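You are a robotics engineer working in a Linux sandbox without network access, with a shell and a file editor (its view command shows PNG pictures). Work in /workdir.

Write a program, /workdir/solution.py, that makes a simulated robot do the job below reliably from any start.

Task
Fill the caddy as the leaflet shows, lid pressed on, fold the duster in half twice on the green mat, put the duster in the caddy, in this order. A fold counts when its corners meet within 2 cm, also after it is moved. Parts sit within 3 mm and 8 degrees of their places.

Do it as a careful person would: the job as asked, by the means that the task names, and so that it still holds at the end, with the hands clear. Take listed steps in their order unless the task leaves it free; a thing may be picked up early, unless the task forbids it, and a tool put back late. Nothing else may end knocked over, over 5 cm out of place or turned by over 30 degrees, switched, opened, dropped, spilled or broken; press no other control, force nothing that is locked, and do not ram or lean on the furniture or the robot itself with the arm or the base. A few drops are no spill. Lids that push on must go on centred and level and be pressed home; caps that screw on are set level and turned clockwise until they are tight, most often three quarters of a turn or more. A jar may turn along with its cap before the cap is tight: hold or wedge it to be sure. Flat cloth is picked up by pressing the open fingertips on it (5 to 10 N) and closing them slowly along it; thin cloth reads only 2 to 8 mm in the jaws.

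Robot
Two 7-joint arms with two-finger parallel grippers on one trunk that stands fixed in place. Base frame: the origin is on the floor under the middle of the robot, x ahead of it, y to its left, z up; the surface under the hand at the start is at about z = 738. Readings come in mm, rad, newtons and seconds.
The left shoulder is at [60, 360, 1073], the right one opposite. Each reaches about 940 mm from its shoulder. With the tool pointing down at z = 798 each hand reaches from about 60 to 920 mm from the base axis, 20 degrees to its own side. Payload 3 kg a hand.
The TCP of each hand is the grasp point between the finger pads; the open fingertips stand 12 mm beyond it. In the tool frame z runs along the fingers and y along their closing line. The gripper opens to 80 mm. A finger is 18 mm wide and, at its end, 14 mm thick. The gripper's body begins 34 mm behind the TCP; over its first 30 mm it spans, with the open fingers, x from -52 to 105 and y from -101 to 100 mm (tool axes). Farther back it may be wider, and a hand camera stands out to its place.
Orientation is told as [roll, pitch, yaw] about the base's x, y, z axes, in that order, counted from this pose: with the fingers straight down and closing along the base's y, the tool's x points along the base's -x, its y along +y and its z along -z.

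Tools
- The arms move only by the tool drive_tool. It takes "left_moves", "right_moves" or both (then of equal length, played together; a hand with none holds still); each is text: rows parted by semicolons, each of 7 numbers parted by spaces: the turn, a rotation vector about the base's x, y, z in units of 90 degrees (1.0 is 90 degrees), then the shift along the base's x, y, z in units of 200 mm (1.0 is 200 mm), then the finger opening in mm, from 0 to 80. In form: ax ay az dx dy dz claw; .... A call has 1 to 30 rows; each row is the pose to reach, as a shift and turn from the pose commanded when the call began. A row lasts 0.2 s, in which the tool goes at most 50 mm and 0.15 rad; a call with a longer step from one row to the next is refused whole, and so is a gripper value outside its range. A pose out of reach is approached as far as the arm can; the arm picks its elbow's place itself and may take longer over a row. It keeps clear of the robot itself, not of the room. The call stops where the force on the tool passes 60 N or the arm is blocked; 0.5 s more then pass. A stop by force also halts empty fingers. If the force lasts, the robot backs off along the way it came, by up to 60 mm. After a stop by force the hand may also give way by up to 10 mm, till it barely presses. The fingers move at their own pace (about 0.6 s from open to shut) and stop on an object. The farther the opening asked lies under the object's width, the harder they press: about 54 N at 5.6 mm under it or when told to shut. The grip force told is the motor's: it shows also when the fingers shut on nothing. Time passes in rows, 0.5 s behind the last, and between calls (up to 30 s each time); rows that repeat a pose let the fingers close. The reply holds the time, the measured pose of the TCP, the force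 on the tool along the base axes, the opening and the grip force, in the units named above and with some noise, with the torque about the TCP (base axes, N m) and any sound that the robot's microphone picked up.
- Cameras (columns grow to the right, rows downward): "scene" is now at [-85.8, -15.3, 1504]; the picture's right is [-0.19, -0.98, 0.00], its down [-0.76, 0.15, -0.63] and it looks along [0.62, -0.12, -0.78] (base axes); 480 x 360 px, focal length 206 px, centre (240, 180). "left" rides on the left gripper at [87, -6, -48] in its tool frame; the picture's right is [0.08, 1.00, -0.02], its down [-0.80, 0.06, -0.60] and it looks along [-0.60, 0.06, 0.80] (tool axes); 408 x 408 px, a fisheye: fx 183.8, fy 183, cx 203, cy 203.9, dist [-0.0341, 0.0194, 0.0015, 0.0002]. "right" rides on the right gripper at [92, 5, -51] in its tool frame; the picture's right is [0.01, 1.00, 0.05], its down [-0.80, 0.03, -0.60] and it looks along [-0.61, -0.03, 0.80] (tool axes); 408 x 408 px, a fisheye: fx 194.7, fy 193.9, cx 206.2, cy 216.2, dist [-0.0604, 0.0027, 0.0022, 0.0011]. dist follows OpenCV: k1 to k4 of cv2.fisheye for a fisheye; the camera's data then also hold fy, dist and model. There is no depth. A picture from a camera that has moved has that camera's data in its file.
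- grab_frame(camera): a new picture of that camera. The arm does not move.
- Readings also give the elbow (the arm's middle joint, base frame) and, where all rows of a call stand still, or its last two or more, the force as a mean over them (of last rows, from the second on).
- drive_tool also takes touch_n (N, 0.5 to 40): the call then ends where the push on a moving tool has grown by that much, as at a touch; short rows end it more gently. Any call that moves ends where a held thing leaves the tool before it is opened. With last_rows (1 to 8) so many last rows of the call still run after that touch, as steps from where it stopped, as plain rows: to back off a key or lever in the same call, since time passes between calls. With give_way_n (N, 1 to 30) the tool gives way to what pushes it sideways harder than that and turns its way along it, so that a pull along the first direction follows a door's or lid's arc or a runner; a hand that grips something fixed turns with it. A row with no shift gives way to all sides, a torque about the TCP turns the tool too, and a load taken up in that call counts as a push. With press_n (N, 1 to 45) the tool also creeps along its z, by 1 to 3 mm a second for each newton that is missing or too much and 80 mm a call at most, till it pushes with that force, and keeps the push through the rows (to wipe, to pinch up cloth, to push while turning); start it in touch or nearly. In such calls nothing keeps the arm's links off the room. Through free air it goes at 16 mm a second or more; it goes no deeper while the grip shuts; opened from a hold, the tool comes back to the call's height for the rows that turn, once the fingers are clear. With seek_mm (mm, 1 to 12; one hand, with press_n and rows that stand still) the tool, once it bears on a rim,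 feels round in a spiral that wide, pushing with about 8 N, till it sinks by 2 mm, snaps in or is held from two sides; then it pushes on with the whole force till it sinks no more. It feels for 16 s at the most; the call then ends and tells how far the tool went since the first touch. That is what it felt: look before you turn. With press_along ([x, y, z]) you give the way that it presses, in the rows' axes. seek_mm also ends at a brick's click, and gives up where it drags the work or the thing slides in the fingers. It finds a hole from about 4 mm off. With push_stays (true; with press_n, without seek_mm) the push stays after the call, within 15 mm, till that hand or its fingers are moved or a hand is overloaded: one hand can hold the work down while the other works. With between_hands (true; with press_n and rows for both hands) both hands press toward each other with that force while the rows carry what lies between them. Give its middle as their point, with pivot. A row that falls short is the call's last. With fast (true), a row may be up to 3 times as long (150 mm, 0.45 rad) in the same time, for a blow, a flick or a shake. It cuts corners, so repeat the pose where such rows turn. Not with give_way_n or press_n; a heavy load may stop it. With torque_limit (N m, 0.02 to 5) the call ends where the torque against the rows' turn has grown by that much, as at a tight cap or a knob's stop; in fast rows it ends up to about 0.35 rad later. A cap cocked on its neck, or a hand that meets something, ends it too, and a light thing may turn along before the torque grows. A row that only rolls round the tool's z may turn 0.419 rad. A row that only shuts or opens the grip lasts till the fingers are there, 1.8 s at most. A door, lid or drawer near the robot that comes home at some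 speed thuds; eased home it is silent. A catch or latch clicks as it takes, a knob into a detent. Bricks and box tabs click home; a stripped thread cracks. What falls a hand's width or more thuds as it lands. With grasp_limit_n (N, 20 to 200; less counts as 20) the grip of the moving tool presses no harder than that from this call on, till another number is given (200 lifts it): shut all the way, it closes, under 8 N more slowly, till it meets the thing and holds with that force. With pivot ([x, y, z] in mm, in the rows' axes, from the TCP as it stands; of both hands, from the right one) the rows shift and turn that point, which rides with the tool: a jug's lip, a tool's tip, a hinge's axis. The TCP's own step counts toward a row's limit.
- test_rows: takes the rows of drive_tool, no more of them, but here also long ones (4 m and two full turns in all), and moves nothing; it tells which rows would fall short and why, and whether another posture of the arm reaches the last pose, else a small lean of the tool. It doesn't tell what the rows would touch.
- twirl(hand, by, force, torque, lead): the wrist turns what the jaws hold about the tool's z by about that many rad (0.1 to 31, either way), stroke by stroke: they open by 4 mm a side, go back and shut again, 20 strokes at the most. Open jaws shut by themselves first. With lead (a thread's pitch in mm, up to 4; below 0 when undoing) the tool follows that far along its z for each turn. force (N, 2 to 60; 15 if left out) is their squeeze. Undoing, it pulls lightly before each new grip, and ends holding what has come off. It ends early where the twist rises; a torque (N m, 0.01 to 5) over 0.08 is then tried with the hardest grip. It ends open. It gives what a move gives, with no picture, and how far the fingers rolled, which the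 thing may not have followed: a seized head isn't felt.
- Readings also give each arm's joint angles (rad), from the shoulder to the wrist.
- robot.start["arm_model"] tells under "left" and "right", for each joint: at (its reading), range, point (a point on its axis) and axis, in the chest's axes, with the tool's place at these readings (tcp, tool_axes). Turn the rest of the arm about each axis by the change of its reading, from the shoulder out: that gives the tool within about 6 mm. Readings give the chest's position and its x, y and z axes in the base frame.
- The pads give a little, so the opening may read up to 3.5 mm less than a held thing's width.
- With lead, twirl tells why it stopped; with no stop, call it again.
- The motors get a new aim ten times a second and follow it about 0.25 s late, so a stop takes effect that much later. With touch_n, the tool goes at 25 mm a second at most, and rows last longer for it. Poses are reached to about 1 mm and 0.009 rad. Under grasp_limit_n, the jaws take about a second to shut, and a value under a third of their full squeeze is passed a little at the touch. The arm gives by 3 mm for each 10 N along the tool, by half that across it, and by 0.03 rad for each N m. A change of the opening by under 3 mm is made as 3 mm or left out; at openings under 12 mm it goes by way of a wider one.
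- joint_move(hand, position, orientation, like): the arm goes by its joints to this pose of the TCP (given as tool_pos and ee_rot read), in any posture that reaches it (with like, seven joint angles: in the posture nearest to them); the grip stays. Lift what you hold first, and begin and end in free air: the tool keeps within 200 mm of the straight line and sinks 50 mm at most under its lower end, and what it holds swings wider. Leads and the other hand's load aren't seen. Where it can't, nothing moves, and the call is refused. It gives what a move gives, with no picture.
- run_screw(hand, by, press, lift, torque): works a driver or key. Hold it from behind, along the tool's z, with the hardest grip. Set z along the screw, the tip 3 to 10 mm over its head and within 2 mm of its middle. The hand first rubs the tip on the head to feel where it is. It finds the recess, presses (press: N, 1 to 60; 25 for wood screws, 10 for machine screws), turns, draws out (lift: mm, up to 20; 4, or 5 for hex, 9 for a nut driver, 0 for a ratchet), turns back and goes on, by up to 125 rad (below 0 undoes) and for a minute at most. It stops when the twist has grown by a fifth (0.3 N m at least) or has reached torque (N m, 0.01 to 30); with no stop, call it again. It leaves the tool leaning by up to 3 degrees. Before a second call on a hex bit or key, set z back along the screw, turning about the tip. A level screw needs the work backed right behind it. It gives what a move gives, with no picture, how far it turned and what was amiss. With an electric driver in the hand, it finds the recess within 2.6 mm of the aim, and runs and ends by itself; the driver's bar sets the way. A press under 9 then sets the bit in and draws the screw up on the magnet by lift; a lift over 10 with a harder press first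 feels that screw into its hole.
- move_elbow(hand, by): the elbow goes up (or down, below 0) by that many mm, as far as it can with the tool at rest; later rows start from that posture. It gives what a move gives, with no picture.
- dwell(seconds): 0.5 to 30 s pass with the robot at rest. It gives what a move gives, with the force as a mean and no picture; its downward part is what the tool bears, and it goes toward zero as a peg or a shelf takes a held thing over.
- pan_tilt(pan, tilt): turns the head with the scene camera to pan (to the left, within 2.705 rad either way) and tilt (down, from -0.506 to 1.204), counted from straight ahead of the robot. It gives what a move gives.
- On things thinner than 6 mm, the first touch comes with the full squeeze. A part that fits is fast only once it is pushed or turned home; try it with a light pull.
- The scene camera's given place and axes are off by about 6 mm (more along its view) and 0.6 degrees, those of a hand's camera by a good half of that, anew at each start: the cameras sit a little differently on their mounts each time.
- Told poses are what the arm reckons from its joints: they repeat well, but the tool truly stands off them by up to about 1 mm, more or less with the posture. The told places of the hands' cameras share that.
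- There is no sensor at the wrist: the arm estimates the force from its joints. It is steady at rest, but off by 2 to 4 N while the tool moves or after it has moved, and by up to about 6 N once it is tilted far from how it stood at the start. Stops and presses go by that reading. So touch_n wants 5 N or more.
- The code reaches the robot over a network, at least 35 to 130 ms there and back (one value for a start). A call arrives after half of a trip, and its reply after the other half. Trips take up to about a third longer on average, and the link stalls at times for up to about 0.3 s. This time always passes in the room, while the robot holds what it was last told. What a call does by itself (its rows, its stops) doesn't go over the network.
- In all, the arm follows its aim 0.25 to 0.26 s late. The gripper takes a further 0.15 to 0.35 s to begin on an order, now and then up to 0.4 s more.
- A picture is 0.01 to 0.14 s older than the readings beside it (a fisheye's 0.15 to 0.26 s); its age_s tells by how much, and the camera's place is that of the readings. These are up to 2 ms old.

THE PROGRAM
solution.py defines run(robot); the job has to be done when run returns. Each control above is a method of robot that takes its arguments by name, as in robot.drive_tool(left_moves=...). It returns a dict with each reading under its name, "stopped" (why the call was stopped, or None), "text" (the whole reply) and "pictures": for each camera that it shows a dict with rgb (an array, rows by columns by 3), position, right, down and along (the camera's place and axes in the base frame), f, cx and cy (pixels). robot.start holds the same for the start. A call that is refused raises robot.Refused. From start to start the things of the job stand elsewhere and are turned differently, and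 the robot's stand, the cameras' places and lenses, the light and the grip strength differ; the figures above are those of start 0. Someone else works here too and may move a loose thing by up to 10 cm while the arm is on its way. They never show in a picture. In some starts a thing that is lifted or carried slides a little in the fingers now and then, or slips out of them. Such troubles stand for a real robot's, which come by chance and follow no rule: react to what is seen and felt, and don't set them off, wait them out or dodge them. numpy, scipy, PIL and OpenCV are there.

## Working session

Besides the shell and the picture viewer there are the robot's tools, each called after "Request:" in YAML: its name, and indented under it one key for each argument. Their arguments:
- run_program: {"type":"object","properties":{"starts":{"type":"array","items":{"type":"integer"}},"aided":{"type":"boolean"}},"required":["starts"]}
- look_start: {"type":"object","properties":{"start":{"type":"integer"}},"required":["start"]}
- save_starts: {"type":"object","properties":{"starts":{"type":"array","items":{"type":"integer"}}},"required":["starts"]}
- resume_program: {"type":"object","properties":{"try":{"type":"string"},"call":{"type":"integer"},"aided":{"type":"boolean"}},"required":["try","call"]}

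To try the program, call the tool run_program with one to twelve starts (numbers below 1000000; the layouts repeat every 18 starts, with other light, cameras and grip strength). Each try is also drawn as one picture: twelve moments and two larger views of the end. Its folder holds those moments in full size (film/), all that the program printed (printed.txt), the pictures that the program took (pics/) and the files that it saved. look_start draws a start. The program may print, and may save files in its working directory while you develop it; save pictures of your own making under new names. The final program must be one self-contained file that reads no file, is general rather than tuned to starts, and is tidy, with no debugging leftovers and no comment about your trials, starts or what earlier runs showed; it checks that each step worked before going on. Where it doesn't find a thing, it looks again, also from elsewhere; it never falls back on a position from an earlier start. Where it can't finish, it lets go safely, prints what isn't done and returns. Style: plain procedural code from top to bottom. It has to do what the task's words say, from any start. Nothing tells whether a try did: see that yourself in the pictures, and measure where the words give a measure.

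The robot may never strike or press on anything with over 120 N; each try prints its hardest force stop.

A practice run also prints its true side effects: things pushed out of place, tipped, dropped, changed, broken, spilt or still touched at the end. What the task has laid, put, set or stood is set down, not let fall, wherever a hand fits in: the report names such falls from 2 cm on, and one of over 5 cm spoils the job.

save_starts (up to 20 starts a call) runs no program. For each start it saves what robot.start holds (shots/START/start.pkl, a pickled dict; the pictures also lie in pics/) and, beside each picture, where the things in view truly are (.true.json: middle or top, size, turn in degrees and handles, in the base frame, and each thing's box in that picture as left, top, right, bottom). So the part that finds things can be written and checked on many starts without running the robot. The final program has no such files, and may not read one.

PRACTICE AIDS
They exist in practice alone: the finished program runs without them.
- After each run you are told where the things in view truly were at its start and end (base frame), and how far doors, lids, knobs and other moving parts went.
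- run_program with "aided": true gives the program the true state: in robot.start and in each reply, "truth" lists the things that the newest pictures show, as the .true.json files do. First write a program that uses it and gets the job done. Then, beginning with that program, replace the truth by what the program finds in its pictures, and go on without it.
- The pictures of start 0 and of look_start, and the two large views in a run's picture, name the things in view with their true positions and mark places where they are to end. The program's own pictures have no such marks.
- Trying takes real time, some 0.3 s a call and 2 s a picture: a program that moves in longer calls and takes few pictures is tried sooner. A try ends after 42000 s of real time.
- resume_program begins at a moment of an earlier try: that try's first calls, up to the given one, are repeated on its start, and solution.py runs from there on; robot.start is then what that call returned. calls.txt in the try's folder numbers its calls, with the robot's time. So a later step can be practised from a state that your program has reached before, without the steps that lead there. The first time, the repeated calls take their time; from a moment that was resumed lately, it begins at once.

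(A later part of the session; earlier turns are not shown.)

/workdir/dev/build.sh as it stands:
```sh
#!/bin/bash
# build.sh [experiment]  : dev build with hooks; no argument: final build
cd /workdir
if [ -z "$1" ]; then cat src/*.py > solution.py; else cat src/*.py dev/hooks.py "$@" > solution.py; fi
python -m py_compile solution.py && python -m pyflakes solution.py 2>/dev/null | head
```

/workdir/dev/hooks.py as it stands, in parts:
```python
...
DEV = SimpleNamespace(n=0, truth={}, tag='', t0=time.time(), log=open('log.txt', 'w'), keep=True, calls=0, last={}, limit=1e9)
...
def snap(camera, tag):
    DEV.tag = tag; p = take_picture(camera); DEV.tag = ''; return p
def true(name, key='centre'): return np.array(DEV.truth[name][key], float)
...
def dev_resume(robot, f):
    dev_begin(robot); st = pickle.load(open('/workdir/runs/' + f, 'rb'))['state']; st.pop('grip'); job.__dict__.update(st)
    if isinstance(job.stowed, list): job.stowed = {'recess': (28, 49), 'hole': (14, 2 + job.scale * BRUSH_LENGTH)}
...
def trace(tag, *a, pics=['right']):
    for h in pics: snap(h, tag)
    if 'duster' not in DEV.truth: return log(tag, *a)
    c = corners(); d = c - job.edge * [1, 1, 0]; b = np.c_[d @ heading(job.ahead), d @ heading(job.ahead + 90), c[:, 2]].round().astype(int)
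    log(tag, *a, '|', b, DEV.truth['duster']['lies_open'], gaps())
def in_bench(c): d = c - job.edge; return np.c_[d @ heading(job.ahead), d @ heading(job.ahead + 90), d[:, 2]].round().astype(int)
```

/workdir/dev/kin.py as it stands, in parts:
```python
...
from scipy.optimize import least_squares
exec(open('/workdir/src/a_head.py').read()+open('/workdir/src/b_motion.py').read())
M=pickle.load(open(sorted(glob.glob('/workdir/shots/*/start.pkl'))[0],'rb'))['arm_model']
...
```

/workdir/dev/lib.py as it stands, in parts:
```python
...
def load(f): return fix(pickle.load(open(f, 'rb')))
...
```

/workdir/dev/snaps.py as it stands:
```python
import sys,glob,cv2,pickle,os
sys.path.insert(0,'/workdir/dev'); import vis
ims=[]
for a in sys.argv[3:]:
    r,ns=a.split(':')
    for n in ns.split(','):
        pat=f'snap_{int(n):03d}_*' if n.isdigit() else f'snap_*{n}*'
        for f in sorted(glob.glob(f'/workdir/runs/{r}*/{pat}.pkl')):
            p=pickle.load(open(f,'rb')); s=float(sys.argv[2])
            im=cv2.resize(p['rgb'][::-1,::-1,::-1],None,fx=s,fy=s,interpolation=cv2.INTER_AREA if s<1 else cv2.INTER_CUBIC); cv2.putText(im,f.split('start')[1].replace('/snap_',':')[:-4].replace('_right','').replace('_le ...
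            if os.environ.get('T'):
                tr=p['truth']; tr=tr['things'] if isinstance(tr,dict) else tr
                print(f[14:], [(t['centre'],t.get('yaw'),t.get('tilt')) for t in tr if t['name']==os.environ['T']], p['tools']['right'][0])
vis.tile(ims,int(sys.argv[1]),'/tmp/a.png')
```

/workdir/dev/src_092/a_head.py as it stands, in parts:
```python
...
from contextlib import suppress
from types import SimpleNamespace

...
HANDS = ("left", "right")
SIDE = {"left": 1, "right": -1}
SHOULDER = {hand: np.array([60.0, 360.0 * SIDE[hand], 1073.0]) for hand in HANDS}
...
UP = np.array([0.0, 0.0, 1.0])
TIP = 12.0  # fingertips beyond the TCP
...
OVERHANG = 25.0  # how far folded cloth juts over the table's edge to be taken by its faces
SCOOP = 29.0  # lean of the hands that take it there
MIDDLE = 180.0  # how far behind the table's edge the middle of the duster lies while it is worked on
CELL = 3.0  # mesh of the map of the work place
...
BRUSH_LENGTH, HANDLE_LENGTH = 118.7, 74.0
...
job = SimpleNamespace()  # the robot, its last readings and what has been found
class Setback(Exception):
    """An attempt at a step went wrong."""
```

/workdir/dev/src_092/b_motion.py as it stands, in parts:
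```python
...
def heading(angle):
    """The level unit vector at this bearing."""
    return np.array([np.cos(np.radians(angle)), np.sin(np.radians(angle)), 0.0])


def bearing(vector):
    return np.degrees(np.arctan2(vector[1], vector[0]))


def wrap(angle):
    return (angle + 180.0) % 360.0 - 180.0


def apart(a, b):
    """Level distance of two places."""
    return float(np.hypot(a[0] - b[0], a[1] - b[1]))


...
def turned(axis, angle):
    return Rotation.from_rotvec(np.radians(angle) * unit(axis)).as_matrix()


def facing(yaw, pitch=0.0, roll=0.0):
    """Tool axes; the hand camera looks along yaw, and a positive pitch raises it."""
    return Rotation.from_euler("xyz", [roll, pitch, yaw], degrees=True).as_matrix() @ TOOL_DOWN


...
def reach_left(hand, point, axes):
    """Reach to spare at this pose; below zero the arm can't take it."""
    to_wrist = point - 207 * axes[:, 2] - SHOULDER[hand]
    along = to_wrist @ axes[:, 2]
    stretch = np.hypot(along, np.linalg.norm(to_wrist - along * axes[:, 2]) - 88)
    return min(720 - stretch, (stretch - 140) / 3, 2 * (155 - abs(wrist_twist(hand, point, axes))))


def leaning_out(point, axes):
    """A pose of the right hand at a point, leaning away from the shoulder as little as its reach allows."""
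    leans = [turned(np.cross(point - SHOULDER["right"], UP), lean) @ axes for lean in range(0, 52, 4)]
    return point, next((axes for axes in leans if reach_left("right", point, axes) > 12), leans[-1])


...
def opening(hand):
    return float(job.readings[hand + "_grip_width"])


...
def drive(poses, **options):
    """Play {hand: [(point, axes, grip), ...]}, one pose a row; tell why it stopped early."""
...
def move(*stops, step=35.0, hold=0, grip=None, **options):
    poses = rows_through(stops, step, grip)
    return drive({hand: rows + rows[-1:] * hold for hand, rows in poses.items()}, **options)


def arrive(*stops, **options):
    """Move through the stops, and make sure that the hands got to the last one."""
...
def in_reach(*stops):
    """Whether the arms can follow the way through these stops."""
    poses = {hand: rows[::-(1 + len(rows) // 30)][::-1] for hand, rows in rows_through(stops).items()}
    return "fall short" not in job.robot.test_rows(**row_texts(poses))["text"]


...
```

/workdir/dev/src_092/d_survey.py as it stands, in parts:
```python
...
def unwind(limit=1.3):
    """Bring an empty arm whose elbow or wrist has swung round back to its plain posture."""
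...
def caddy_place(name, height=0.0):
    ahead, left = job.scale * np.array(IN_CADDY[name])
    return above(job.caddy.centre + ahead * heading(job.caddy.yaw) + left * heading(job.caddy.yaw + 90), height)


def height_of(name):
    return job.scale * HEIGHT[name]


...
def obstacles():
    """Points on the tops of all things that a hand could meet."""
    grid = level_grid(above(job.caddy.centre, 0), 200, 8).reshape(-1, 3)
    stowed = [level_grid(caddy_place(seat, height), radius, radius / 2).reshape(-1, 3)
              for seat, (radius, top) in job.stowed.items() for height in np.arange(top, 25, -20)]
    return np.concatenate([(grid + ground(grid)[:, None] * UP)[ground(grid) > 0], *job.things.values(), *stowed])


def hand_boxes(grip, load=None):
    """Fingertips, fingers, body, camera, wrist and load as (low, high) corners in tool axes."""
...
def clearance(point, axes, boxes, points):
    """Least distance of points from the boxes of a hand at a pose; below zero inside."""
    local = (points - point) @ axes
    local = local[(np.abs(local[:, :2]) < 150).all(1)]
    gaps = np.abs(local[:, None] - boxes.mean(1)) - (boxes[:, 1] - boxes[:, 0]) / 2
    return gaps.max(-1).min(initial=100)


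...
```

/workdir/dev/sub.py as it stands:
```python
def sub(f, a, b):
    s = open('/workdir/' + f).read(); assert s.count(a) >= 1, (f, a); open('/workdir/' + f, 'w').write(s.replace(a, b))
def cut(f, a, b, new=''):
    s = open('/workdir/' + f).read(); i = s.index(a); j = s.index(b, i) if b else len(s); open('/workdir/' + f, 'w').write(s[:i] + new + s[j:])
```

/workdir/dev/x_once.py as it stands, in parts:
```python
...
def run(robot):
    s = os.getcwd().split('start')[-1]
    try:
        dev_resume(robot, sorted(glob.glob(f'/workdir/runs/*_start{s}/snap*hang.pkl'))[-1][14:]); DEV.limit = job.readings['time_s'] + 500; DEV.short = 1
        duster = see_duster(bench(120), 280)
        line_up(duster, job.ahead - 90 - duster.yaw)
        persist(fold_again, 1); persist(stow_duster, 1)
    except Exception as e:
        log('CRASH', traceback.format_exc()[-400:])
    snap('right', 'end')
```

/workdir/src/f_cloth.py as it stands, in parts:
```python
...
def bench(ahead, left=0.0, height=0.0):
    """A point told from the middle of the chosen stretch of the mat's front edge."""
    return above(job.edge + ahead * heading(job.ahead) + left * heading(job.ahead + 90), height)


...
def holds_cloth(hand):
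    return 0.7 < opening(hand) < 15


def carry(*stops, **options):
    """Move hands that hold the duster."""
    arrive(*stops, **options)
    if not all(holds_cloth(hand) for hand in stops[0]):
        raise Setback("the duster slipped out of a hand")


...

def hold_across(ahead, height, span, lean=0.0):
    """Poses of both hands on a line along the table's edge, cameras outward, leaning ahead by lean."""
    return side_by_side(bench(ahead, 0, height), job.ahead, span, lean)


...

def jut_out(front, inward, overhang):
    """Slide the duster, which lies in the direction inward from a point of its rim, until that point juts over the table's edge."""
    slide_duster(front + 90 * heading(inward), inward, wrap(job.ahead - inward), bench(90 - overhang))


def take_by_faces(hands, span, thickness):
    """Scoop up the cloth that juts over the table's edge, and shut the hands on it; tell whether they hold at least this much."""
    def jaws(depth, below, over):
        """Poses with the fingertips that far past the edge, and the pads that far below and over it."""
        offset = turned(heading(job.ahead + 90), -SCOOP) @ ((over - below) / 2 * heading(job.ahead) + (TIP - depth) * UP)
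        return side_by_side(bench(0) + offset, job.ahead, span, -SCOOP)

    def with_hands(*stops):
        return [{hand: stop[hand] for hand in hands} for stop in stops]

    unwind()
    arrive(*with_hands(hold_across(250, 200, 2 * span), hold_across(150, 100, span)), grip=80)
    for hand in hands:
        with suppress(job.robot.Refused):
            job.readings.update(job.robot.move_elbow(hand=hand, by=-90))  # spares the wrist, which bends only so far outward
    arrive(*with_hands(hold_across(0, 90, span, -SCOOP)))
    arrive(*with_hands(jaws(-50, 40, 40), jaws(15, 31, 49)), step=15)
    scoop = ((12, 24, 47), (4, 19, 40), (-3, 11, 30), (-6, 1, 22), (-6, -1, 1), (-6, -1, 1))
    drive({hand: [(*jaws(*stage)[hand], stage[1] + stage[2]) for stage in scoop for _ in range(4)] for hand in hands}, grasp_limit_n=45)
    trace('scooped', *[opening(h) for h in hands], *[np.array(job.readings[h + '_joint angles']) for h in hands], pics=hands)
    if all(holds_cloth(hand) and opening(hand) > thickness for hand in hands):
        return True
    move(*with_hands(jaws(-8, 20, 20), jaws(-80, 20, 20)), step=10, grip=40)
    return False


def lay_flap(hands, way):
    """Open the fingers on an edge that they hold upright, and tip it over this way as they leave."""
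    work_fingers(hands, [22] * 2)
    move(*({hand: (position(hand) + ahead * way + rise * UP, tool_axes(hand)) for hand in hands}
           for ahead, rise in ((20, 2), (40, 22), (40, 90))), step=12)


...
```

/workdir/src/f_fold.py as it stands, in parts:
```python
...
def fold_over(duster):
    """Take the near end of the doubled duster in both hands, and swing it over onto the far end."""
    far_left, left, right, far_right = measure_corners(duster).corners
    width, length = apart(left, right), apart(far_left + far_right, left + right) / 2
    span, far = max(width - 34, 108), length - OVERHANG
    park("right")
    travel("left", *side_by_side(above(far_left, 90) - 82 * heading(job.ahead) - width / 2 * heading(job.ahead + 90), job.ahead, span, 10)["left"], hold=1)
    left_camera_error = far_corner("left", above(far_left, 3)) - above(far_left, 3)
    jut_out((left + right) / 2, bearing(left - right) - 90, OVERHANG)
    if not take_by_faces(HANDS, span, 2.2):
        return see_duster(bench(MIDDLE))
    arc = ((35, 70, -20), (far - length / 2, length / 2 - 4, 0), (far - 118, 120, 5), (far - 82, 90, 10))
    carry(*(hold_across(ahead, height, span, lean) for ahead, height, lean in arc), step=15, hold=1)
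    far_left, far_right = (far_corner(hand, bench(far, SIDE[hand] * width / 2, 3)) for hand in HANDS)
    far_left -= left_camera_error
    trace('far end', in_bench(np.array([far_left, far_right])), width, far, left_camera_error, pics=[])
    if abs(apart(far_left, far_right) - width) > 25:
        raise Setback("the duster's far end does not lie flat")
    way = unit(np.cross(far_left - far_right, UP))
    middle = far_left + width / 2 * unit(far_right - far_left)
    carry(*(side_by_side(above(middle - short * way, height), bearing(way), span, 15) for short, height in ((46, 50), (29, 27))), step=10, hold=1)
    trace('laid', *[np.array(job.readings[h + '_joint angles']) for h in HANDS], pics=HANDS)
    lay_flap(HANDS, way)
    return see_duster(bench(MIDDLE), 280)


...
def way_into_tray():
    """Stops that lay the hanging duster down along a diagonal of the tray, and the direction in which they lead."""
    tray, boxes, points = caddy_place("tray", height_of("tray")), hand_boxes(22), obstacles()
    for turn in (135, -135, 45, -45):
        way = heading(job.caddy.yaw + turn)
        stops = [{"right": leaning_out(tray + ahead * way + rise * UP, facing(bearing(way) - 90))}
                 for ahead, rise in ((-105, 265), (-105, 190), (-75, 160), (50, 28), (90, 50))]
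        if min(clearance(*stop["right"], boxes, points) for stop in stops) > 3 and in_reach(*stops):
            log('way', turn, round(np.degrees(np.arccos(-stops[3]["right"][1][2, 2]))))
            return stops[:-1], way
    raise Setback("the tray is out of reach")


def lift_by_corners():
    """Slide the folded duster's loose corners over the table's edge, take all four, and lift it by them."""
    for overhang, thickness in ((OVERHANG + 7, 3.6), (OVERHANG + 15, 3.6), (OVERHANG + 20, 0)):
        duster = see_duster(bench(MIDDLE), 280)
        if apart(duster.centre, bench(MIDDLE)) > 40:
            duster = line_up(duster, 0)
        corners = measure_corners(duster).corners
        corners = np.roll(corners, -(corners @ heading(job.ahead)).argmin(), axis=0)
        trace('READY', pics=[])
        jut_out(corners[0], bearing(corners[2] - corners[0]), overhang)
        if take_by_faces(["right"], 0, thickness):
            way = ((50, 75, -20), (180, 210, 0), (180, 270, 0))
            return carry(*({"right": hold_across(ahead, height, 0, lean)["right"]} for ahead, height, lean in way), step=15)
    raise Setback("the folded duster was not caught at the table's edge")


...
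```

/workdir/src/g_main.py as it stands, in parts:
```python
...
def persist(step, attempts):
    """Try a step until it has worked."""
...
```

```bash
cd /workdir && cut -c1-300 runs/097*/log.txt
```

```text
[17 768] ready 79.90 [[82,3,1],[77,2,2],[80,6,4],[84,0,6]] R [82,77,80,85] 8
[26 790] jut 79.90 [[-27,-1,-7],[-31,-1,-7],[-30,1,-3],[-26,-3,1]] R [28,31,30,26] 9
[29 797] up 79.90 [[-18,-1,21],[-22,-1,28],[-22,1,28],[-18,-4,27]] R [28,36,36,32] 8
[31 801] steep30 4.30 [[-18,-1,24],[-22,-1,30],[-22,1,32],[-20,-3,30]] R [30,37,39,36] 9
[31 801] [-0.3,1.,1.,2.5,-2.6,0.9,0.5]
[32 804] wound right [-0.5,0.8,1.2,2.7,-2.5,0.9,0.6]
[35 816] unwound right [-0.1,-0.,0.2,2.,0.,1.1,0.1]
[65 848] ready 79.90 [[85,2,1],[81,2,2],[82,5,4],[85,-1,5]] R [85,81,82,85] 7
[74 871] jut 79.90 [[-21,0,-2],[-25,0,-1],[-24,3,1],[-21,-3,3]] R [21,25,24,21] 7
[77 877] up 79.90 [[-8,-1,14],[-12,0,21],[-13,3,28],[-11,-3,27]] R [16,24,31,29] 16
[79 881] new25 4.10 [[-9,0,18],[-13,0,26],[-14,2,29],[-13,-3,29]] R [20,29,32,32] 12
[79 881] [-0.3,0.9,1.,2.4,-2.3,0.8,0.3]
[80 884] wound right [-0.5,0.7,1.2,2.6,-2.1,0.7,0.3]
[83 896] unwound right [-0.2,-0.,0.3,2.,0.,1.2,0.1]
[113 928] ready 79.90 [[92,7,1],[86,6,2],[86,8,4],[88,1,5]] R [92,86,86,88] 8
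[122 950] jut 79.90 [[-24,1,-8],[-29,0,-9],[-31,2,-6],[-30,-4,-3]] R [25,31,32,30] 9
[125 956] up 79.90 [[-9,0,19],[-13,-1,25],[-15,1,33],[-14,-5,34]] R [21,28,36,37] 17
[127 960] new32 4.20 [[-10,1,20],[-12,0,26],[-14,1,32],[-14,-5,33]] R [22,28,35,36] 15
[127 960] [-0.3,1.,1.,2.4,-2.3,0.8,0.3]
[128 963] wound right [-0.5,0.8,1.2,2.6,-2.1,0.7,0.2]
[131 975] unwound right [0.,-0.,0.1,2.,0.,1.2,0.1]
[161 1007] ready 79.80 [[92,2,1],[88,1,2],[85,2,4],[86,-4,5]] R [92,89,85,87] 9
[170 1029] jut 79.80 [[-25,2,-14],[-28,1,-14],[-32,2,-14],[-31,-4,-10]] R [28,31,35,33] 10
[173 1036] up 79.80 [[-19,1,24],[-21,0,28],[-23,1,33],[-22,-4,33]] R [31,35,40,39] 11
[175 1040] steep36 4.30 [[-20,2,24],[-22,1,27],[-26,1,33],[-25,-5,33]] R [31,35,42,41] 12
[175 1040] [-0.3,0.9,1.,2.5,-2.6,0.9,0.6]
```

```bash
cd /workdir && ls shots | tr '\n' ' '; ls shots/100 shots/100/pics; cat > /tmp/m.py <<'EOF'
exec(open('/workdir/dev/lib.py').read())
seen={}
for f in sorted(glob.glob('/workdir/runs/*/snap*filled.pkl')):
    s=int(f.split('start')[1].split('/')[0]); seen[s%18]=(s,f)
print(sorted(seen))
for k,(s,f) in sorted(seen.items()):
    st=pickle.load(open(f,'rb'))['state']; job.__dict__.update(st)
    if isinstance(job.stowed, list): job.stowed = {'recess': (28, 49), 'hole': (14, 2 + job.scale * BRUSH_LENGTH)}
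    tray, boxes, points = caddy_place("tray", height_of("tray")), hand_boxes(22), obstacles()
    out=[]
    for turn in (135, -135, 45, -45):
        way = heading(job.caddy.yaw + turn)
        stops = [leaning_out(tray + ahead * way + rise * UP, facing(bearing(way) - 90)) for ahead, rise in ((-105, 265), (-105, 190), (-75, 160), (50, 28), (90, 50))]
        out.append('%4d: c%3d r%3d l%2d/%2d'%(wrap(bearing(way)-bearing(tray-SHOULDER['right'])),min(clearance(*p,boxes,points) for p in stops),min(reach_left('right',*p) for p in stops),*[np.degrees(np.arccos(-stops[i][1][2,2])) for i in (0,3)]))
    print(k,s,tray[:2].round(),round(apart(tray,SHOULDER['right'])),round(job.caddy.yaw),' | '.join(out))
EOF
python /tmp/m.py
```

```text
0 1 10 100 101 102 103 104 105 106 107 108 109 11 110 111 112 113 114 115 116 117 118 119 12 120 121 122 123 124 125 126 127 128 129 13 130 131 132 133 134 135 136 137 138 139 14 140 141 142 143 144 145 146 147 148 149 15 150 151 152 153 154 155 156 157 158 159 16 17 2 3 4 5 6 7 8 9 shots/100:
pics
start.pkl

shots/100/pics:
000_left.json
000_left.png
000_left.true.json
000_right.json
000_right.png
000_right.true.json
000_scene.json
000_scene.png
000_scene.true.json
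[0, 1, 2, 3, 4, 5, 6, 8, 9, 11, 12, 13, 14, 15, 16, 17]
0 0 [ 582. -428.] 527 5  147: c  9 r 77 l 0/ 0 | -122: c -3 r 86 l 0/ 0 |   57: c 14 r 85 l 0/ 0 |  -32: c-17 r-39 l48/48
1 145 [ 636. -374.] 577 4  140: c  9 r 96 l 0/ 0 | -129: c -4 r100 l 0/ 0 |   50: c 14 r 97 l 0/ 0 |  -39: c-15 r-49 l48/48/tmp/m.py:14: RuntimeWarning: invalid value encountered in arccos
  out.append('%4d: c%3d r%3d l%2d/%2d'%(wrap(bearing(way)-bearing(tray-SHOULDER['right'])),min(clearance(*p,boxes,points) for p in stops),min(reach_left('right',*p) for p in stops),*[np.degrees(np.arccos(-stops[i][1][2,2])) for i in (0,3)]))
Traceback (most recent call last):
  File "/tmp/m.py", line 14, in <module>
    out.append('%4d: c%3d r%3d l%2d/%2d'%(wrap(bearing(way)-bearing(tray-SHOULDER['right'])),min(clearance(*p,boxes,points) for p in stops),min(reach_left('right',*p) for p in stops),*[np.degrees(np.arccos(-stops[i][1][2,2])) for i in (0,3)]))
               ~~~~~~~~~~~~~~~~~~~~~~~~~^~~~~~~~~~~~~~~~~~~~~~~~~~~~~~~~~~~~~~~~~~~~~~~~~~~~~~~~~~~~~~~~~~~~~~~~~~~~~~~~~~~~~~~~~~~~~~~~~~~~~~~~~~~~~~~~~~~~~~~~~~~~~~~~~~~~~~~~~~~~~~~~~~~~~~~~~~~~~~~~~~~~~~~~~~~~~~~~~~~~~~~~~~~~~~~~~~~~~~~~~~
ValueError: cannot convert float NaN to integer
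```

```bash
cd /workdir && sed -i 's/np.arccos(-stops\[i\]\[1\]\[2,2\])/np.arccos(min(1,-stops[i][1][2,2]))/' /tmp/m.py && cp /tmp/m.py dev/trayreach.py && python /tmp/m.py
```

```text
[0, 1, 2, 3, 4, 5, 6, 8, 9, 11, 12, 13, 14, 15, 16, 17]
0 0 [ 582. -428.] 527 5  147: c  9 r 77 l 0/ 0 | -122: c -3 r 86 l 0/ 0 |   57: c 14 r 85 l 0/ 0 |  -32: c-17 r-39 l48/48
1 145 [ 636. -374.] 577 4  140: c  9 r 96 l 0/ 0 | -129: c -4 r100 l 0/ 0 |   50: c 14 r 97 l 0/ 0 |  -39: c-15 r-49 l48/48
2 20 [ 702. -293.] 645 13  141: c  8 r 61 l 0/ 0 | -128: c -4 r 77 l 0/ 0 |   51: c 14 r 99 l 0/ 0 |  -38: c-14 r-49 l48/48
3 21 [ 640. -459.] 588 -13  131: c 16 r103 l 0/ 0 | -138: c  2 r100 l 0/ 0 |   41: c  9 r 97 l 0/ 0 |  -48: c-21 r-49 l48/48
4 112 [ 427. -526.] 403 6  165: c 15 r 33 l 0/ 0 | -104: c  0 r 42 l 0/ 0 |   75: c 15 r 55 l 0/ 0 |  -14: c 15 r-16 l48/ 0
5 149 [ 900. -287.] 843 36  166: c  9 r-16 l48/ 3 | -103: c-15 r 15 l27/15 |   76: c-10 r 15 l12/27 |  -13: c-18 r-28 l48/48
6 42 [ 648. -427.] 591 11  152: c 13 r 97 l 0/ 0 | -117: c -2 r 79 l 0/ 0 |   62: c 13 r109 l 0/ 0 |  -27: c-17 r-26 l48/48
8 26 [ 599. -334.] 540 -8  123: c 12 r 91 l 0/ 0 | -146: c -2 r 82 l 0/ 0 |   33: c 14 r 78 l 0/ 0 |  -56: c-26 r-42 l48/48
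9 27 [ 743. -261.] 690 13  139: c  5 r 17 l 0/ 0 | -130: c -5 r 27 l 0/ 0 |   49: c 15 r 53 l 0/ 0 |  -40: c-15 r-49 l48/48
11 29 [ 486. -431.] 432 -18  126: c  9 r 54 l 0/ 0 | -143: c -3 r 47 l 0/ 0 |   36: c 14 r 44 l 0/ 0 |  -53: c-27 r-49 l48/48
12 30 [ 593. -342.] 534 -3  130: c 10 r 86 l 0/ 0 | -139: c -3 r 82 l 0/ 0 |   40: c  7 r 78 l 0/ 0 |  -49: c-27 r-47 l48/48
13 31 [ 591. -453.] 539 -3  141: c  8 r 82 l 0/ 0 | -128: c -4 r 88 l 0/ 0 |   51: c 14 r 86 l 0/ 0 |  -38: c-16 r-47 l48/48
14 104 [ 514. -470.] 467 -6  142: c  6 r 59 l 0/ 0 | -127: c -5 r 65 l 0/ 0 |   52: c 14 r 64 l 0/ 0 |  -37: c-16 r-47 l48/48
15 105 [ 855. -287.] 799 49  178: c 13 r 15 l39/ 0 |  -91: c -3 r 15 l 8/ 3 |   88: c 12 r 12 l 8/ 3 |   -1: c  3 r 12 l 0/23
16 34 [ 587. -449.] 534 -16  128: c 13 r 87 l 0/ 0 | -141: c  1 r 82 l 0/ 0 |   38: c 14 r 78 l 0/ 0 |  -51: c-26 r-48 l48/48
17 35 [ 681. -347.] 621 -11  123: c  5 r105 l 0/ 0 | -146: c -5 r 79 l 0/ 0 |   33: c 15 r 98 l 0/ 0 |  -56: c-27 r-39 l48/48
```

```bash
cd /workdir && cat > /tmp/e.py <<'EOF'
exec(open('/workdir/dev/sub.py').read())
cut('src/f_cloth.py','def take_by_faces','def lay_flap','''def take_by_faces(hands, span, leans, thickness):
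    """Scoop up the cloth that juts over the table's edge, and shut the hands on it; tell whether they hold at least this much."""
    def jaws(depth, below, grip=80):
        """Poses with the fingertips that far past the edge, and the lower pad that far below it."""
        offset = turned(heading(job.ahead + 90), -lean) @ ((grip / 2 - below) * heading(job.ahead) + (TIP - depth) * UP)
        return side_by_side(bench(0) + offset, job.ahead, span, -lean, hands)

    unwind()
    arrive(hold_across(250, 200, 2 * span, 0, hands), hold_across(150, 100, span, 0, hands), grip=80)
    for hand in hands:
        with suppress(job.robot.Refused):
            job.readings.update(job.robot.move_elbow(hand=hand, by=-90))  # spares the wrist, which bends only so far outward
    for lean in leans:
        approach = [hold_across(0, 90, span, -lean, hands), jaws(-50, 40)]
        scoop = [jaws(share * (0.7 * lean - 3) - 6.5, below)
                 for share, below in ((0.65, 38), (1, 30), (0.68, 26), (0.35, 21), (0, 14), (0, 1))]
        if in_reach(*approach, *scoop):
            break
    arrive(*approach, *scoop[:2], step=15, hold=1)
    arrive(*scoop[2:], step=3, hold=1)
    drive({hand: [(*jaws(-6, min(grip - 1, 1), grip)[hand], grip) for grip in np.repeat((64, 48, 32, 16, 0, 0), 3)] for hand in hands},
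          grasp_limit_n=45)
    trace('scooped', lean, *[opening(h) for h in hands], *[np.array(job.readings[h + '_joint angles']) for h in hands], pics=hands)
    if all(holds_cloth(hand) and opening(hand) > thickness for hand in hands):
        return True
    move(jaws(-8, 15, 60), jaws(-80, 20, 60), step=10, grip=60)
    return False


''')
cut('src/f_cloth.py','def hold_across','def jut_out','''def hold_across(ahead, height, span, lean=0.0, hands=HANDS):
    """Poses of the hands on a line along the table's edge, cameras outward, leaning ahead by lean."""
    return side_by_side(bench(ahead, 0, height), job.ahead, span, lean, hands)


def side_by_side(middle, yaw, span, lean, hands=HANDS):
    """Poses of the hands across the direction yaw, leaning that way; close together, they also lean apart."""
    return {hand: (middle + SIDE[hand] * span / 2 * heading(yaw + 90),
                   turned(heading(yaw + 90), lean) @ facing(yaw - 90 * SIDE[hand], -12 * (0 < span < 150))) for hand in hands}


''')
sub('src/f_fold.py','take_by_faces(HANDS, span, 2.2)','take_by_faces(HANDS, span, (35, 29, 24), 2.2)')
sub('src/f_fold.py','take_by_faces(["right"], 0, thickness)','take_by_faces(["right"], 0, (42, 35, 29), thickness)')
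sub('src/f_fold.py','((OVERHANG + 7, 3.6), (OVERHANG + 15, 3.6), (OVERHANG + 20, 0))','((OVERHANG + 5, 3.6), (OVERHANG + 13, 3.6), (OVERHANG + 20, 0))')
sub('src/f_fold.py','''carry(*({"right": hold_across(ahead, height, 0, lean)["right"]} for''','''carry(*(hold_across(ahead, height, 0, lean, ["right"]) for''')
sub('src/a_head.py','SCOOP = 29.0  # lean of the hands that take it there\n','')
cut('src/f_fold.py','    for turn in (135, -135','    raise Setback("the tray is out','''    for (askew, rise), turn in product(((0, 0), (12, 0), (-12, 0), (12, 10), (-12, 10), (18, 20), (-18, 20)), (135, 45, -135, -45)):
        way = heading(job.caddy.yaw + turn + askew)
        stops = [{"right": leaning_out(tray + ahead * way + height * UP, facing(bearing(way) - 90))}
                 for ahead, height in ((-105, 265), (-105, 190), (-75, 160), (50 - rise, 28 + rise), (90 - rise, 50 + rise))]
        if all(clearance(*stop["right"], boxes, points) > 3 and reach_left("right", *stop["right"]) > 5 for stop in stops) and in_reach(*stops):
            log('way', turn, askew, rise, round(np.degrees(np.arccos(min(1, -stops[3]["right"][1][2, 2])))))
            return stops[:-1], way
''')
sub('src/a_head.py','from types','from itertools import product\nfrom types')
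EOF
python /tmp/e.py; grep -n SCOOP src/*.py; cat > /tmp/m.py <<'EOF'
exec(open('/workdir/dev/lib.py').read())
log=print; in_reach=lambda *a: True
for s in (7,10,5,15,113,131,123,141):
    for t in json.load(open(f'/workdir/shots/{s}/pics/000_scene.true.json'))['things']:
        if t['name']=='caddy' and 'top' in t: print(s,t['top'],round(apart(t['top'],SHOULDER['right'])))
for s in (149,105):
    f=sorted(glob.glob(f'/workdir/runs/*start{s}/snap*filled.pkl'))[-1]
    st=pickle.load(open(f,'rb'))['state']; job.__dict__.update(st)
    if isinstance(job.stowed, list): job.stowed = {'recess': (28, 49), 'hole': (14, 2 + job.scale * BRUSH_LENGTH)}
    for d in (0,15,15,15):
        job.caddy.centre=job.caddy.centre+[d,0,0]; print(s,round(apart(caddy_place('tray'),SHOULDER['right'])),end=' ')
        try: way_into_tray()
        except Setback as e: print(e)
EOF
python /tmp/m.py; cat > dev/x_stow.py <<'EOF'
import glob
def run(robot):
    s = os.getcwd().split('start')[-1]
    try:
        dev_resume(robot, sorted(glob.glob(f'/workdir/runs/*_start{s}/snap*hang.pkl'))[-1][14:]); DEV.limit = job.readings['time_s'] + 500; DEV.short = 1
        persist(stow_duster, 1)
    except Exception as e:
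        log('CRASH', traceback.format_exc()[-400:])
    snap('right', 'end')
EOF
dev/build.sh dev/x_stow.py
```

```text
7 [571.0, -303.0, 741.0] 514
10 [613.0, -346.0, 757.0] 553
5 [898.0, -287.0, 740.0] 841
15 [856.0, -287.0, 747.0] 799
113 [898.0, -287.0, 740.0] 841
131 [898.0, -287.0, 740.0] 841
123 [856.0, -287.0, 747.0] 799
141 [856.0, -287.0, 747.0] 799
149 843 way 45 12 10 20
149 858 way 45 18 20 24
149 873 the tray is out of reach
149 888 the tray is out of reach
105 799 way 135 0 0 0
105 814 way 135 0 0 0
105 829 way 45 0 0 16
105 844 way 45 12 0 16
```

Request:
resume_program:
  try: "096_start149"
  call: 443
  aided: true

```text
start 149: the program ran to its end; ended at 843 s after 56 calls; force stops 0; side effects: none; picture: runs/098_start149/film.png
truly, at the start (base frame, mm): wax tin middle [673.0, 106.0, 755.0], turned 174.0 degrees; wax brush middle [559.0, 245.0, 743.0], turned -154.0 degrees; tin lid middle [783.0, 326.0, 740.0], turned 39.0 degrees; duster middle [474.0, 114.0, 750.0], its own corners [[538.0, 211.0, 735.0], [567.0, 152.0, 756.0], [413.0, 39.0, 735.0], [387.0, 166.0, 735.0]], 26% lying open; green mat top [782.0, 21.0, 734.0], turned -56.0 degrees; caddy top [898.0, -287.0, 740.0], turned -54.0 degrees; caddy middle [868.0, -309.0, 749.0], turned -54.0 degrees
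truly, at the end (base frame, mm): wax tin middle [752.0, -338.0, 767.0], turned -164.0 degrees; wax brush middle [814.0, -422.0, 800.0], turned 54.0 degrees; tin lid middle [752.0, -338.0, 786.0], turned 126.0 degrees; duster middle [915.0, -295.0, 744.0], its own corners [[895.0, -200.0, 743.0], [896.0, -203.0, 741.0], [890.0, -207.0, 746.0], [895.0, -200.0, 744.0]], 26% lying open; green mat top [782.0, 21.0, 734.0], turned -56.0 degrees; caddy top [900.0, -287.0, 740.0], turned -54.0 degrees
```

```bash
cd /workdir && cut -c1-330 runs/098*/log.txt
```

```text
[7 759] contrast 0.00 0.00
[27 775] READY | [[77,2,2],[82,3,1],[84,0,6],[80,6,4]] 0.26 [5,8,6,4,8,5]
[39 807] scooped 42 4.30 [-0.3,1.,1.,2.5,-2.6,0.9,0.6] | [[-22,-1,29],[-16,0,22],[-20,-3,29],[-22,2,30]] 0.25 [9,5,9,2,3,10]
[41 812] lifted 4.10 | [[179,-2,283],[179,-1,276],[181,-5,282],[180,1,283]] 0.08 [7,6,7,3,3,7]
[42 812] way 45 12 10 20
[46 827] laid | [[285,-520,59],[289,-521,53],[280,-518,56],[286,-521,59]] 0.23 [7,7,10,1,6,7]
[50 836] contrast 0.52 140.71
[50 836] PUT [-8.5,-14.6] | [[314,-481,9],[314,-484,7],[306,-484,12],[314,-481,10]] 0.26 [4,9,9,1,9,4]
[51 836] stroked | [[314,-481,9],[314,-484,7],[306,-484,12],[314,-481,10]] 0.26 [4,9,9,1,9,4]
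[52 836] stroked | [[314,-481,9],[314,-484,7],[306,-484,12],[314,-481,10]] 0.26 [4,9,9,1,9,4]
[54 838] contrast 0.52 140.50
[54 838] STOWED 10.43 [143.,144.4] | [[314,-481,9],[314,-484,7],[306,-484,12],[314,-481,10]] 0.26 [4,9,9,1,9,4]
```

```bash
cd /workdir && dev/build.sh dev/x_once.py
```

```text
(no output)
```

Request:
resume_program:
  try: "091_start112"
  call: 401
  aided: true

```text
start 112: the program ran to its end; ended at 947 s after 152 calls; force stops 0; side effects: none; picture: runs/099_start112/film.png
truly, at the start (base frame, mm): wax tin middle [678.0, -187.0, 757.0], turned 179.0 degrees; wax brush middle [609.0, 47.0, 746.0], turned 157.0 degrees; tin lid middle [693.0, -3.0, 742.0], turned -31.0 degrees; duster middle [422.0, -33.0, 752.0], its own corners [[473.0, 18.0, 737.0], [527.0, -35.0, 750.0], [360.0, -32.0, 737.0], [348.0, 37.0, 737.0]], 25% lying open; green mat top [592.0, -269.0, 736.0], turned -104.0 degrees; caddy top [427.0, -528.0, 742.0], turned -84.0 degrees; caddy middle [389.0, -532.0, 752.0], turned -84.0 degrees; waxing caddy leaflet middle [817.0, -337.0, 863.0], turned -104.0 degrees; ladder rung middle [375.0, -767.0, 836.0], turned -104.0 degrees; ladder rung middle [320.0, -753.0, 836.0], turned -104.0 degrees; ladder rung middle [264.0, -740.0, 836.0], turned -104.0 degrees
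truly, at the end (base frame, mm): wax tin middle [272.0, -497.0, 770.0], turned -159.0 degrees; wax brush middle [283.0, -602.0, 803.0], turned -123.0 degrees; tin lid middle [272.0, -497.0, 789.0], turned -43.0 degrees; duster middle [429.0, -529.0, 748.0], its own corners [[354.0, -472.0, 746.0], [353.0, -469.0, 744.0], [359.0, -473.0, 753.0], [373.0, -462.0, 749.0]], 26% lying open; green mat top [592.0, -269.0, 736.0], turned -104.0 degrees; caddy top [427.0, -528.0, 742.0], turned -84.0 degrees; caddy middle [389.0, -532.0, 752.0], turned -84.0 degrees; ladder rung middle [375.0, -767.0, 836.0], turned -104.0 degrees
```

```bash
cd /workdir && cut -c1-300 runs/099*/log.txt
```

```text
[46 751] scooped 35 2.70 3.90 [-0.6,0.8,1.,2.8,-2.7,0.8,0.9] [0.,0.8,1.,2.6,-2.1,1.1,1.3] | [[258,59,1],[256,56,0],[-16,68,24],[-18,57,30]] 0.46 [3,13,274,278,275,276]
[49 756] far end [[258,60,3],[262,-77,3]] 145.79 265.25 [8.2,-2.1,0.] | [[260,59,1],[258,57,0],[185,69,99],[187,57,104]] 0.26 [3,13,124,126,123,126]
[52 759] laid [-0.4,1.,0.9,1.9,-0.7,0.9,-0.8] [-0.6,1.1,1.,2.1,-1.,0.8,-0.3] | [[257,63,1],[255,60,0],[232,55,38],[235,43,42]] 0.25 [3,13,45,51,45,50]
[55 768] wound left [-2.4,0.7,2.2,2.3,-0.5,1.3,0.1]
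[58 779] unwound left [-0.2,-0.,0.3,2.,0.,1.2,0.1]
[58 779] wound right [-2.1,0.9,2.2,2.4,-0.7,1.4,0.4]
[61 786] unwound right [-0.2,-0.,0.3,2.,0.,1.2,0.1]
[64 790] TWICE 154.71 161.22 0.95 | [[257,63,1],[255,60,0],[258,60,7],[266,45,3]] 0.25 [3,17,7,20,7,19]
[71 801] stroked | [[257,63,1],[255,60,0],[258,60,7],[266,45,3]] 0.25 [3,17,7,20,7,19]
[78 812] stroked | [[257,63,1],[255,60,0],[258,60,7],[266,45,3]] 0.25 [3,17,7,20,7,19]
[94 841] contrast 0.00 0.00
[114 859] READY | [[78,-2,1],[81,-1,0],[81,0,7],[86,16,3]] 0.26 [3,17,7,20,7,18]
[126 894] scooped 42 4.30 [0.3,0.9,0.9,2.3,-1.8,1.3,1.1] | [[-20,-3,28],[-19,-1,24],[-20,0,30],[-17,17,25]] 0.25 [5,18,6,20,3,18]
[128 900] lifted 4.30 | [[180,-5,280],[179,-2,280],[181,-3,284],[180,14,278]] 0.10 [3,18,5,20,5,17]
[129 900] way 135 0 0 0
[133 914] laid | [[203,-517,46],[203,-514,47],[206,-516,50],[213,-498,43]] 0.24 [3,20,4,21,5,19]
[137 924] contrast 0.41 141.63
[137 924] PUT [-3.2,0.9] | [[168,-498,9],[166,-495,7],[173,-498,16],[184,-484,12]] 0.26 [4,18,12,22,9,22]
[137 924] wound right [-2.4,-0.4,2.,2.3,0.5,0.9,-0.5]
[140 931] unwound right [-0.,-0.,0.1,2.,0.,1.2,0.1]
[141 931] stroked | [[168,-498,9],[166,-495,7],[173,-498,16],[184,-484,12]] 0.26 [4,18,12,22,9,22]
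[148 942] stroked | [[168,-498,9],[166,-495,7],[173,-498,16],[184,-484,12]] 0.26 [4,18,12,22,9,22]
[150 944] contrast 0.42 141.75
[150 944] STOWED 36.14 [148.4,145.4] | [[168,-498,9],[166,-495,7],[173,-498,16],[184,-484,12]] 0.26 [4,18,12,22,9,22]
```

```bash
cd /workdir && python dev/snaps.py 3 1.1 099:3,9,10,13,14,15
```

```text
(no output)
```

View /tmp/a.png

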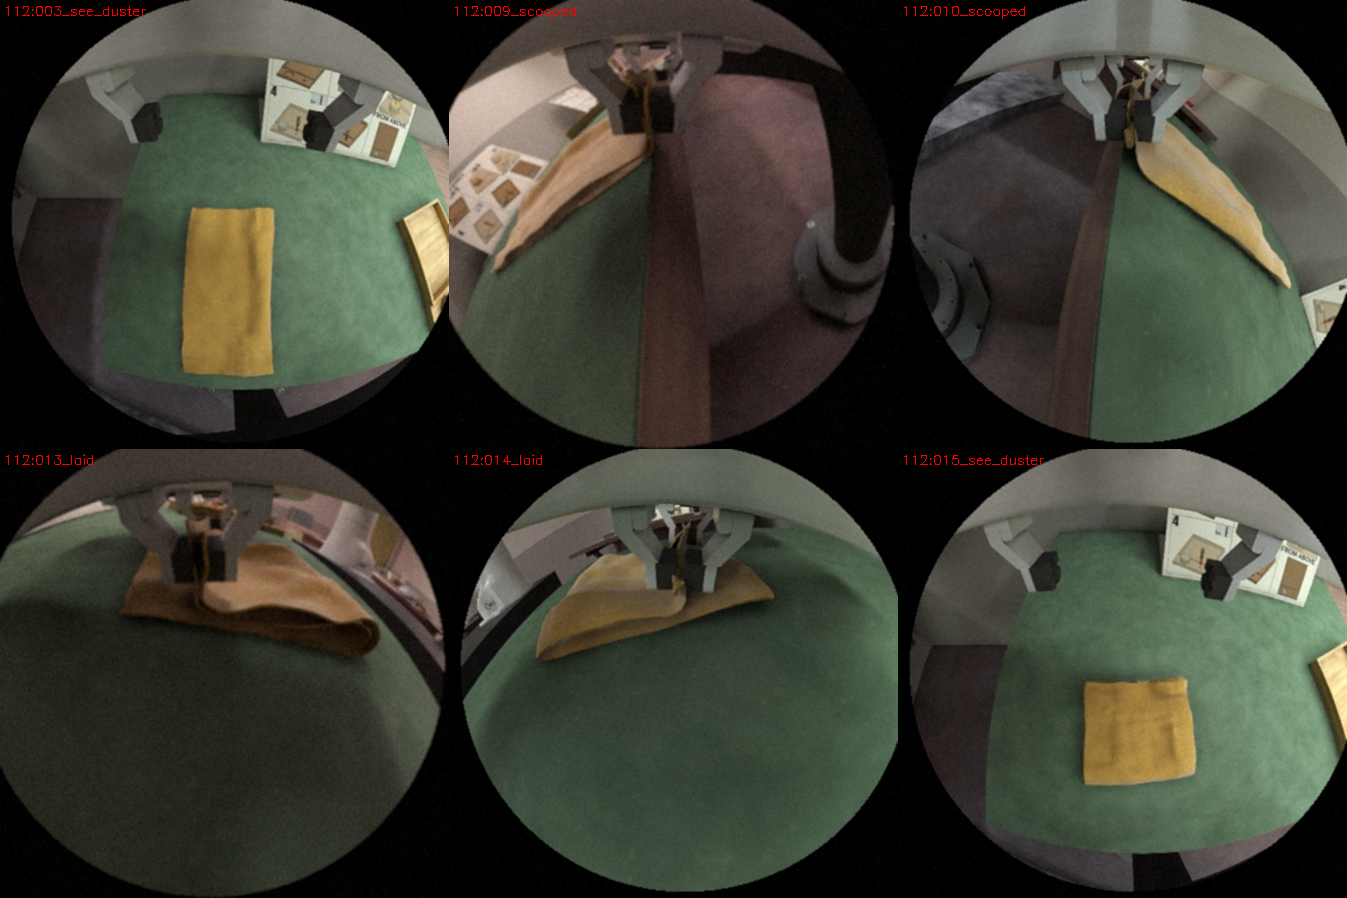

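```bash
cd /workdir && cat > /tmp/e.py <<'EOF'
exec(open('/workdir/dev/sub.py').read())
cut('src/f_cloth.py','    arrive(*scoop[2:], step=3','    trace(\'scooped\'','''    trace('under', pics=hands[:1])
    arrive(*scoop[2:], step=3, hold=1)
    trace('up', pics=hands[:1])
    for hand in hands:
        drive({hand: [(*jaws(-6, min(grip - 1, 1), grip)[hand], grip) for grip in np.repeat((64, 48, 32, 16, 0, 0), 3)]}, grasp_limit_n=45)
''')
sub('src/f_fold.py','bearing(left - right) - 90, OVERHANG)','bearing(far_left + far_right - left - right), OVERHANG)')
sub('src/f_fold.py','''    jut_out((left + right)''','''    trace('strip', in_bench(duster.corners), pics=[])
    jut_out((left + right)''')
EOF
python /tmp/e.py; sed 's/; persist(stow_duster, 1)//' dev/x_once.py > dev/x_twice.py; dev/build.sh dev/x_twice.py
```

```text
(no output)
```

Request:
resume_program:
  try: "091_start112"
  call: 401
  aided: true

```text
start 112: the program ran to its end; ended at 846 s after 95 calls; force stops 0; side effects: none; picture: runs/100_start112/film.png
truly, at the start (base frame, mm): wax tin middle [678.0, -187.0, 757.0], turned 179.0 degrees; wax brush middle [609.0, 47.0, 746.0], turned 157.0 degrees; tin lid middle [693.0, -3.0, 742.0], turned -31.0 degrees; duster middle [422.0, -33.0, 752.0], its own corners [[473.0, 18.0, 737.0], [527.0, -35.0, 750.0], [360.0, -32.0, 737.0], [348.0, 37.0, 737.0]], 25% lying open; green mat top [592.0, -269.0, 736.0], turned -104.0 degrees; caddy top [427.0, -528.0, 742.0], turned -84.0 degrees; caddy middle [389.0, -532.0, 752.0], turned -84.0 degrees; waxing caddy leaflet middle [817.0, -337.0, 863.0], turned -104.0 degrees; ladder rung middle [375.0, -767.0, 836.0], turned -104.0 degrees; ladder rung middle [320.0, -753.0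, 836.0], turned -104.0 degrees; ladder rung middle [264.0, -740.0, 836.0], turned -104.0 degrees
truly, at the end (base frame, mm): wax tin middle [272.0, -497.0, 770.0], turned -159.0 degrees; tin lid middle [272.0, -497.0, 789.0], turned -43.0 degrees; duster middle [415.0, 39.0, 744.0], its own corners [[340.0, -34.0, 738.0], [344.0, -32.0, 737.0], [331.0, -5.0, 740.0], [403.0, 75.0, 743.0]], 27% lying open; green mat top [592.0, -269.0, 736.0], turned -104.0 degrees; caddy top [427.0, -528.0, 742.0], turned -84.0 degrees; waxing caddy leaflet middle [817.0, -337.0, 863.0], turned -104.0 degrees
```

```bash
cd /workdir && grep -v wound runs/100*/log.txt | cut -c1-300
```

```text
[32 710] strip [[320,72,6],[29,65,7],[35,-81,11],[324,-71,11]] | [[322,71,1],[319,69,0],[29,65,0],[32,63,3]] 0.49 [4,5,290,290,293,288]
[43 743] under | [[268,69,1],[265,68,0],[-24,75,-10],[-22,73,-5]] 0.49 [3,5,289,290,292,287]
[45 747] up | [[269,70,1],[266,68,0],[-13,74,19],[-14,72,21]] 0.47 [3,3,280,283,283,281]
[49 756] scooped 35 2.70 3.10 [-0.6,0.8,1.,2.8,-2.7,0.8,0.9] [0.,0.7,1.,2.6,-2.1,1.1,1.3] | [[260,56,1],[257,54,0],[-13,72,22],[-13,69,23]] 0.46 [3,3,271,274,274,271]
[52 761] far end [[264,55,3],[263,-83,3]] 146.24 265.26 [8.7,-2.2,0.] | [[266,55,1],[264,52,0],[184,73,95],[184,70,95]] 0.27 [4,3,126,126,126,125]
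[55 764] laid [-0.3,1.1,0.9,1.9,-0.7,0.9,-0.9] [-0.6,1.1,1.,2.1,-1.,0.7,-0.3] | [[262,58,1],[260,56,0],[237,55,34],[238,52,34]] 0.26 [3,3,41,41,42,41]
[71 799] TWICE 172.22 158.03 0.91 | [[259,47,1],[259,44,0],[271,27,5],[323,-63,7]] 0.27 [3,104,21,127,23,125]
[78 811] stroked | [[373,7,1],[371,4,0],[393,-37,2],[356,-119,6]] 0.28 [4,91,47,127,48,124]
[85 823] stroked | [[391,49,1],[390,46,0],[418,27,3],[389,-77,6]] 0.27 [4,108,34,126,35,123]
```

```bash
cd /workdir && grep wound runs/100*/log.txt | cut -c1-100; ls runs/100*/ | grep snap | tr '\n' ' ' | sed 's/snap_//g; s/.pkl//g'; python dev/snaps.py 3 1.1 100:12,15,16,17,18,20
```

```text
[58 772] wound left [-2.4,0.7,2.2,2.3,-0.5,1.3,0.1]
[61 784] unwound left [0.1,-0.,0.,2.,0.,1.2,0.1]
[61 784] wound right [-2.1,0.9,2.2,2.4,-0.7,1.4,0.4]
[64 792] unwound right [0.,-0.,0.1,2.,0.,1.2,0.1]
001_right_see_duster 002_right_see_duster 003_right_see_duster 004_right_measure_corners 005_right_measure_corners 006_right_measure_corners 007_right_measure_corners 008_left_far_corner 009_left_under 010_left_up 011_left_scooped 012_right_scooped 013_left_far_corner 014_right_far_corner 015_left_laid 016_right_laid 017_right_see_duster 018_right_see_duster 019_right_stroked 020_right_stroked 021_right_see_duster 022_right_end 
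```

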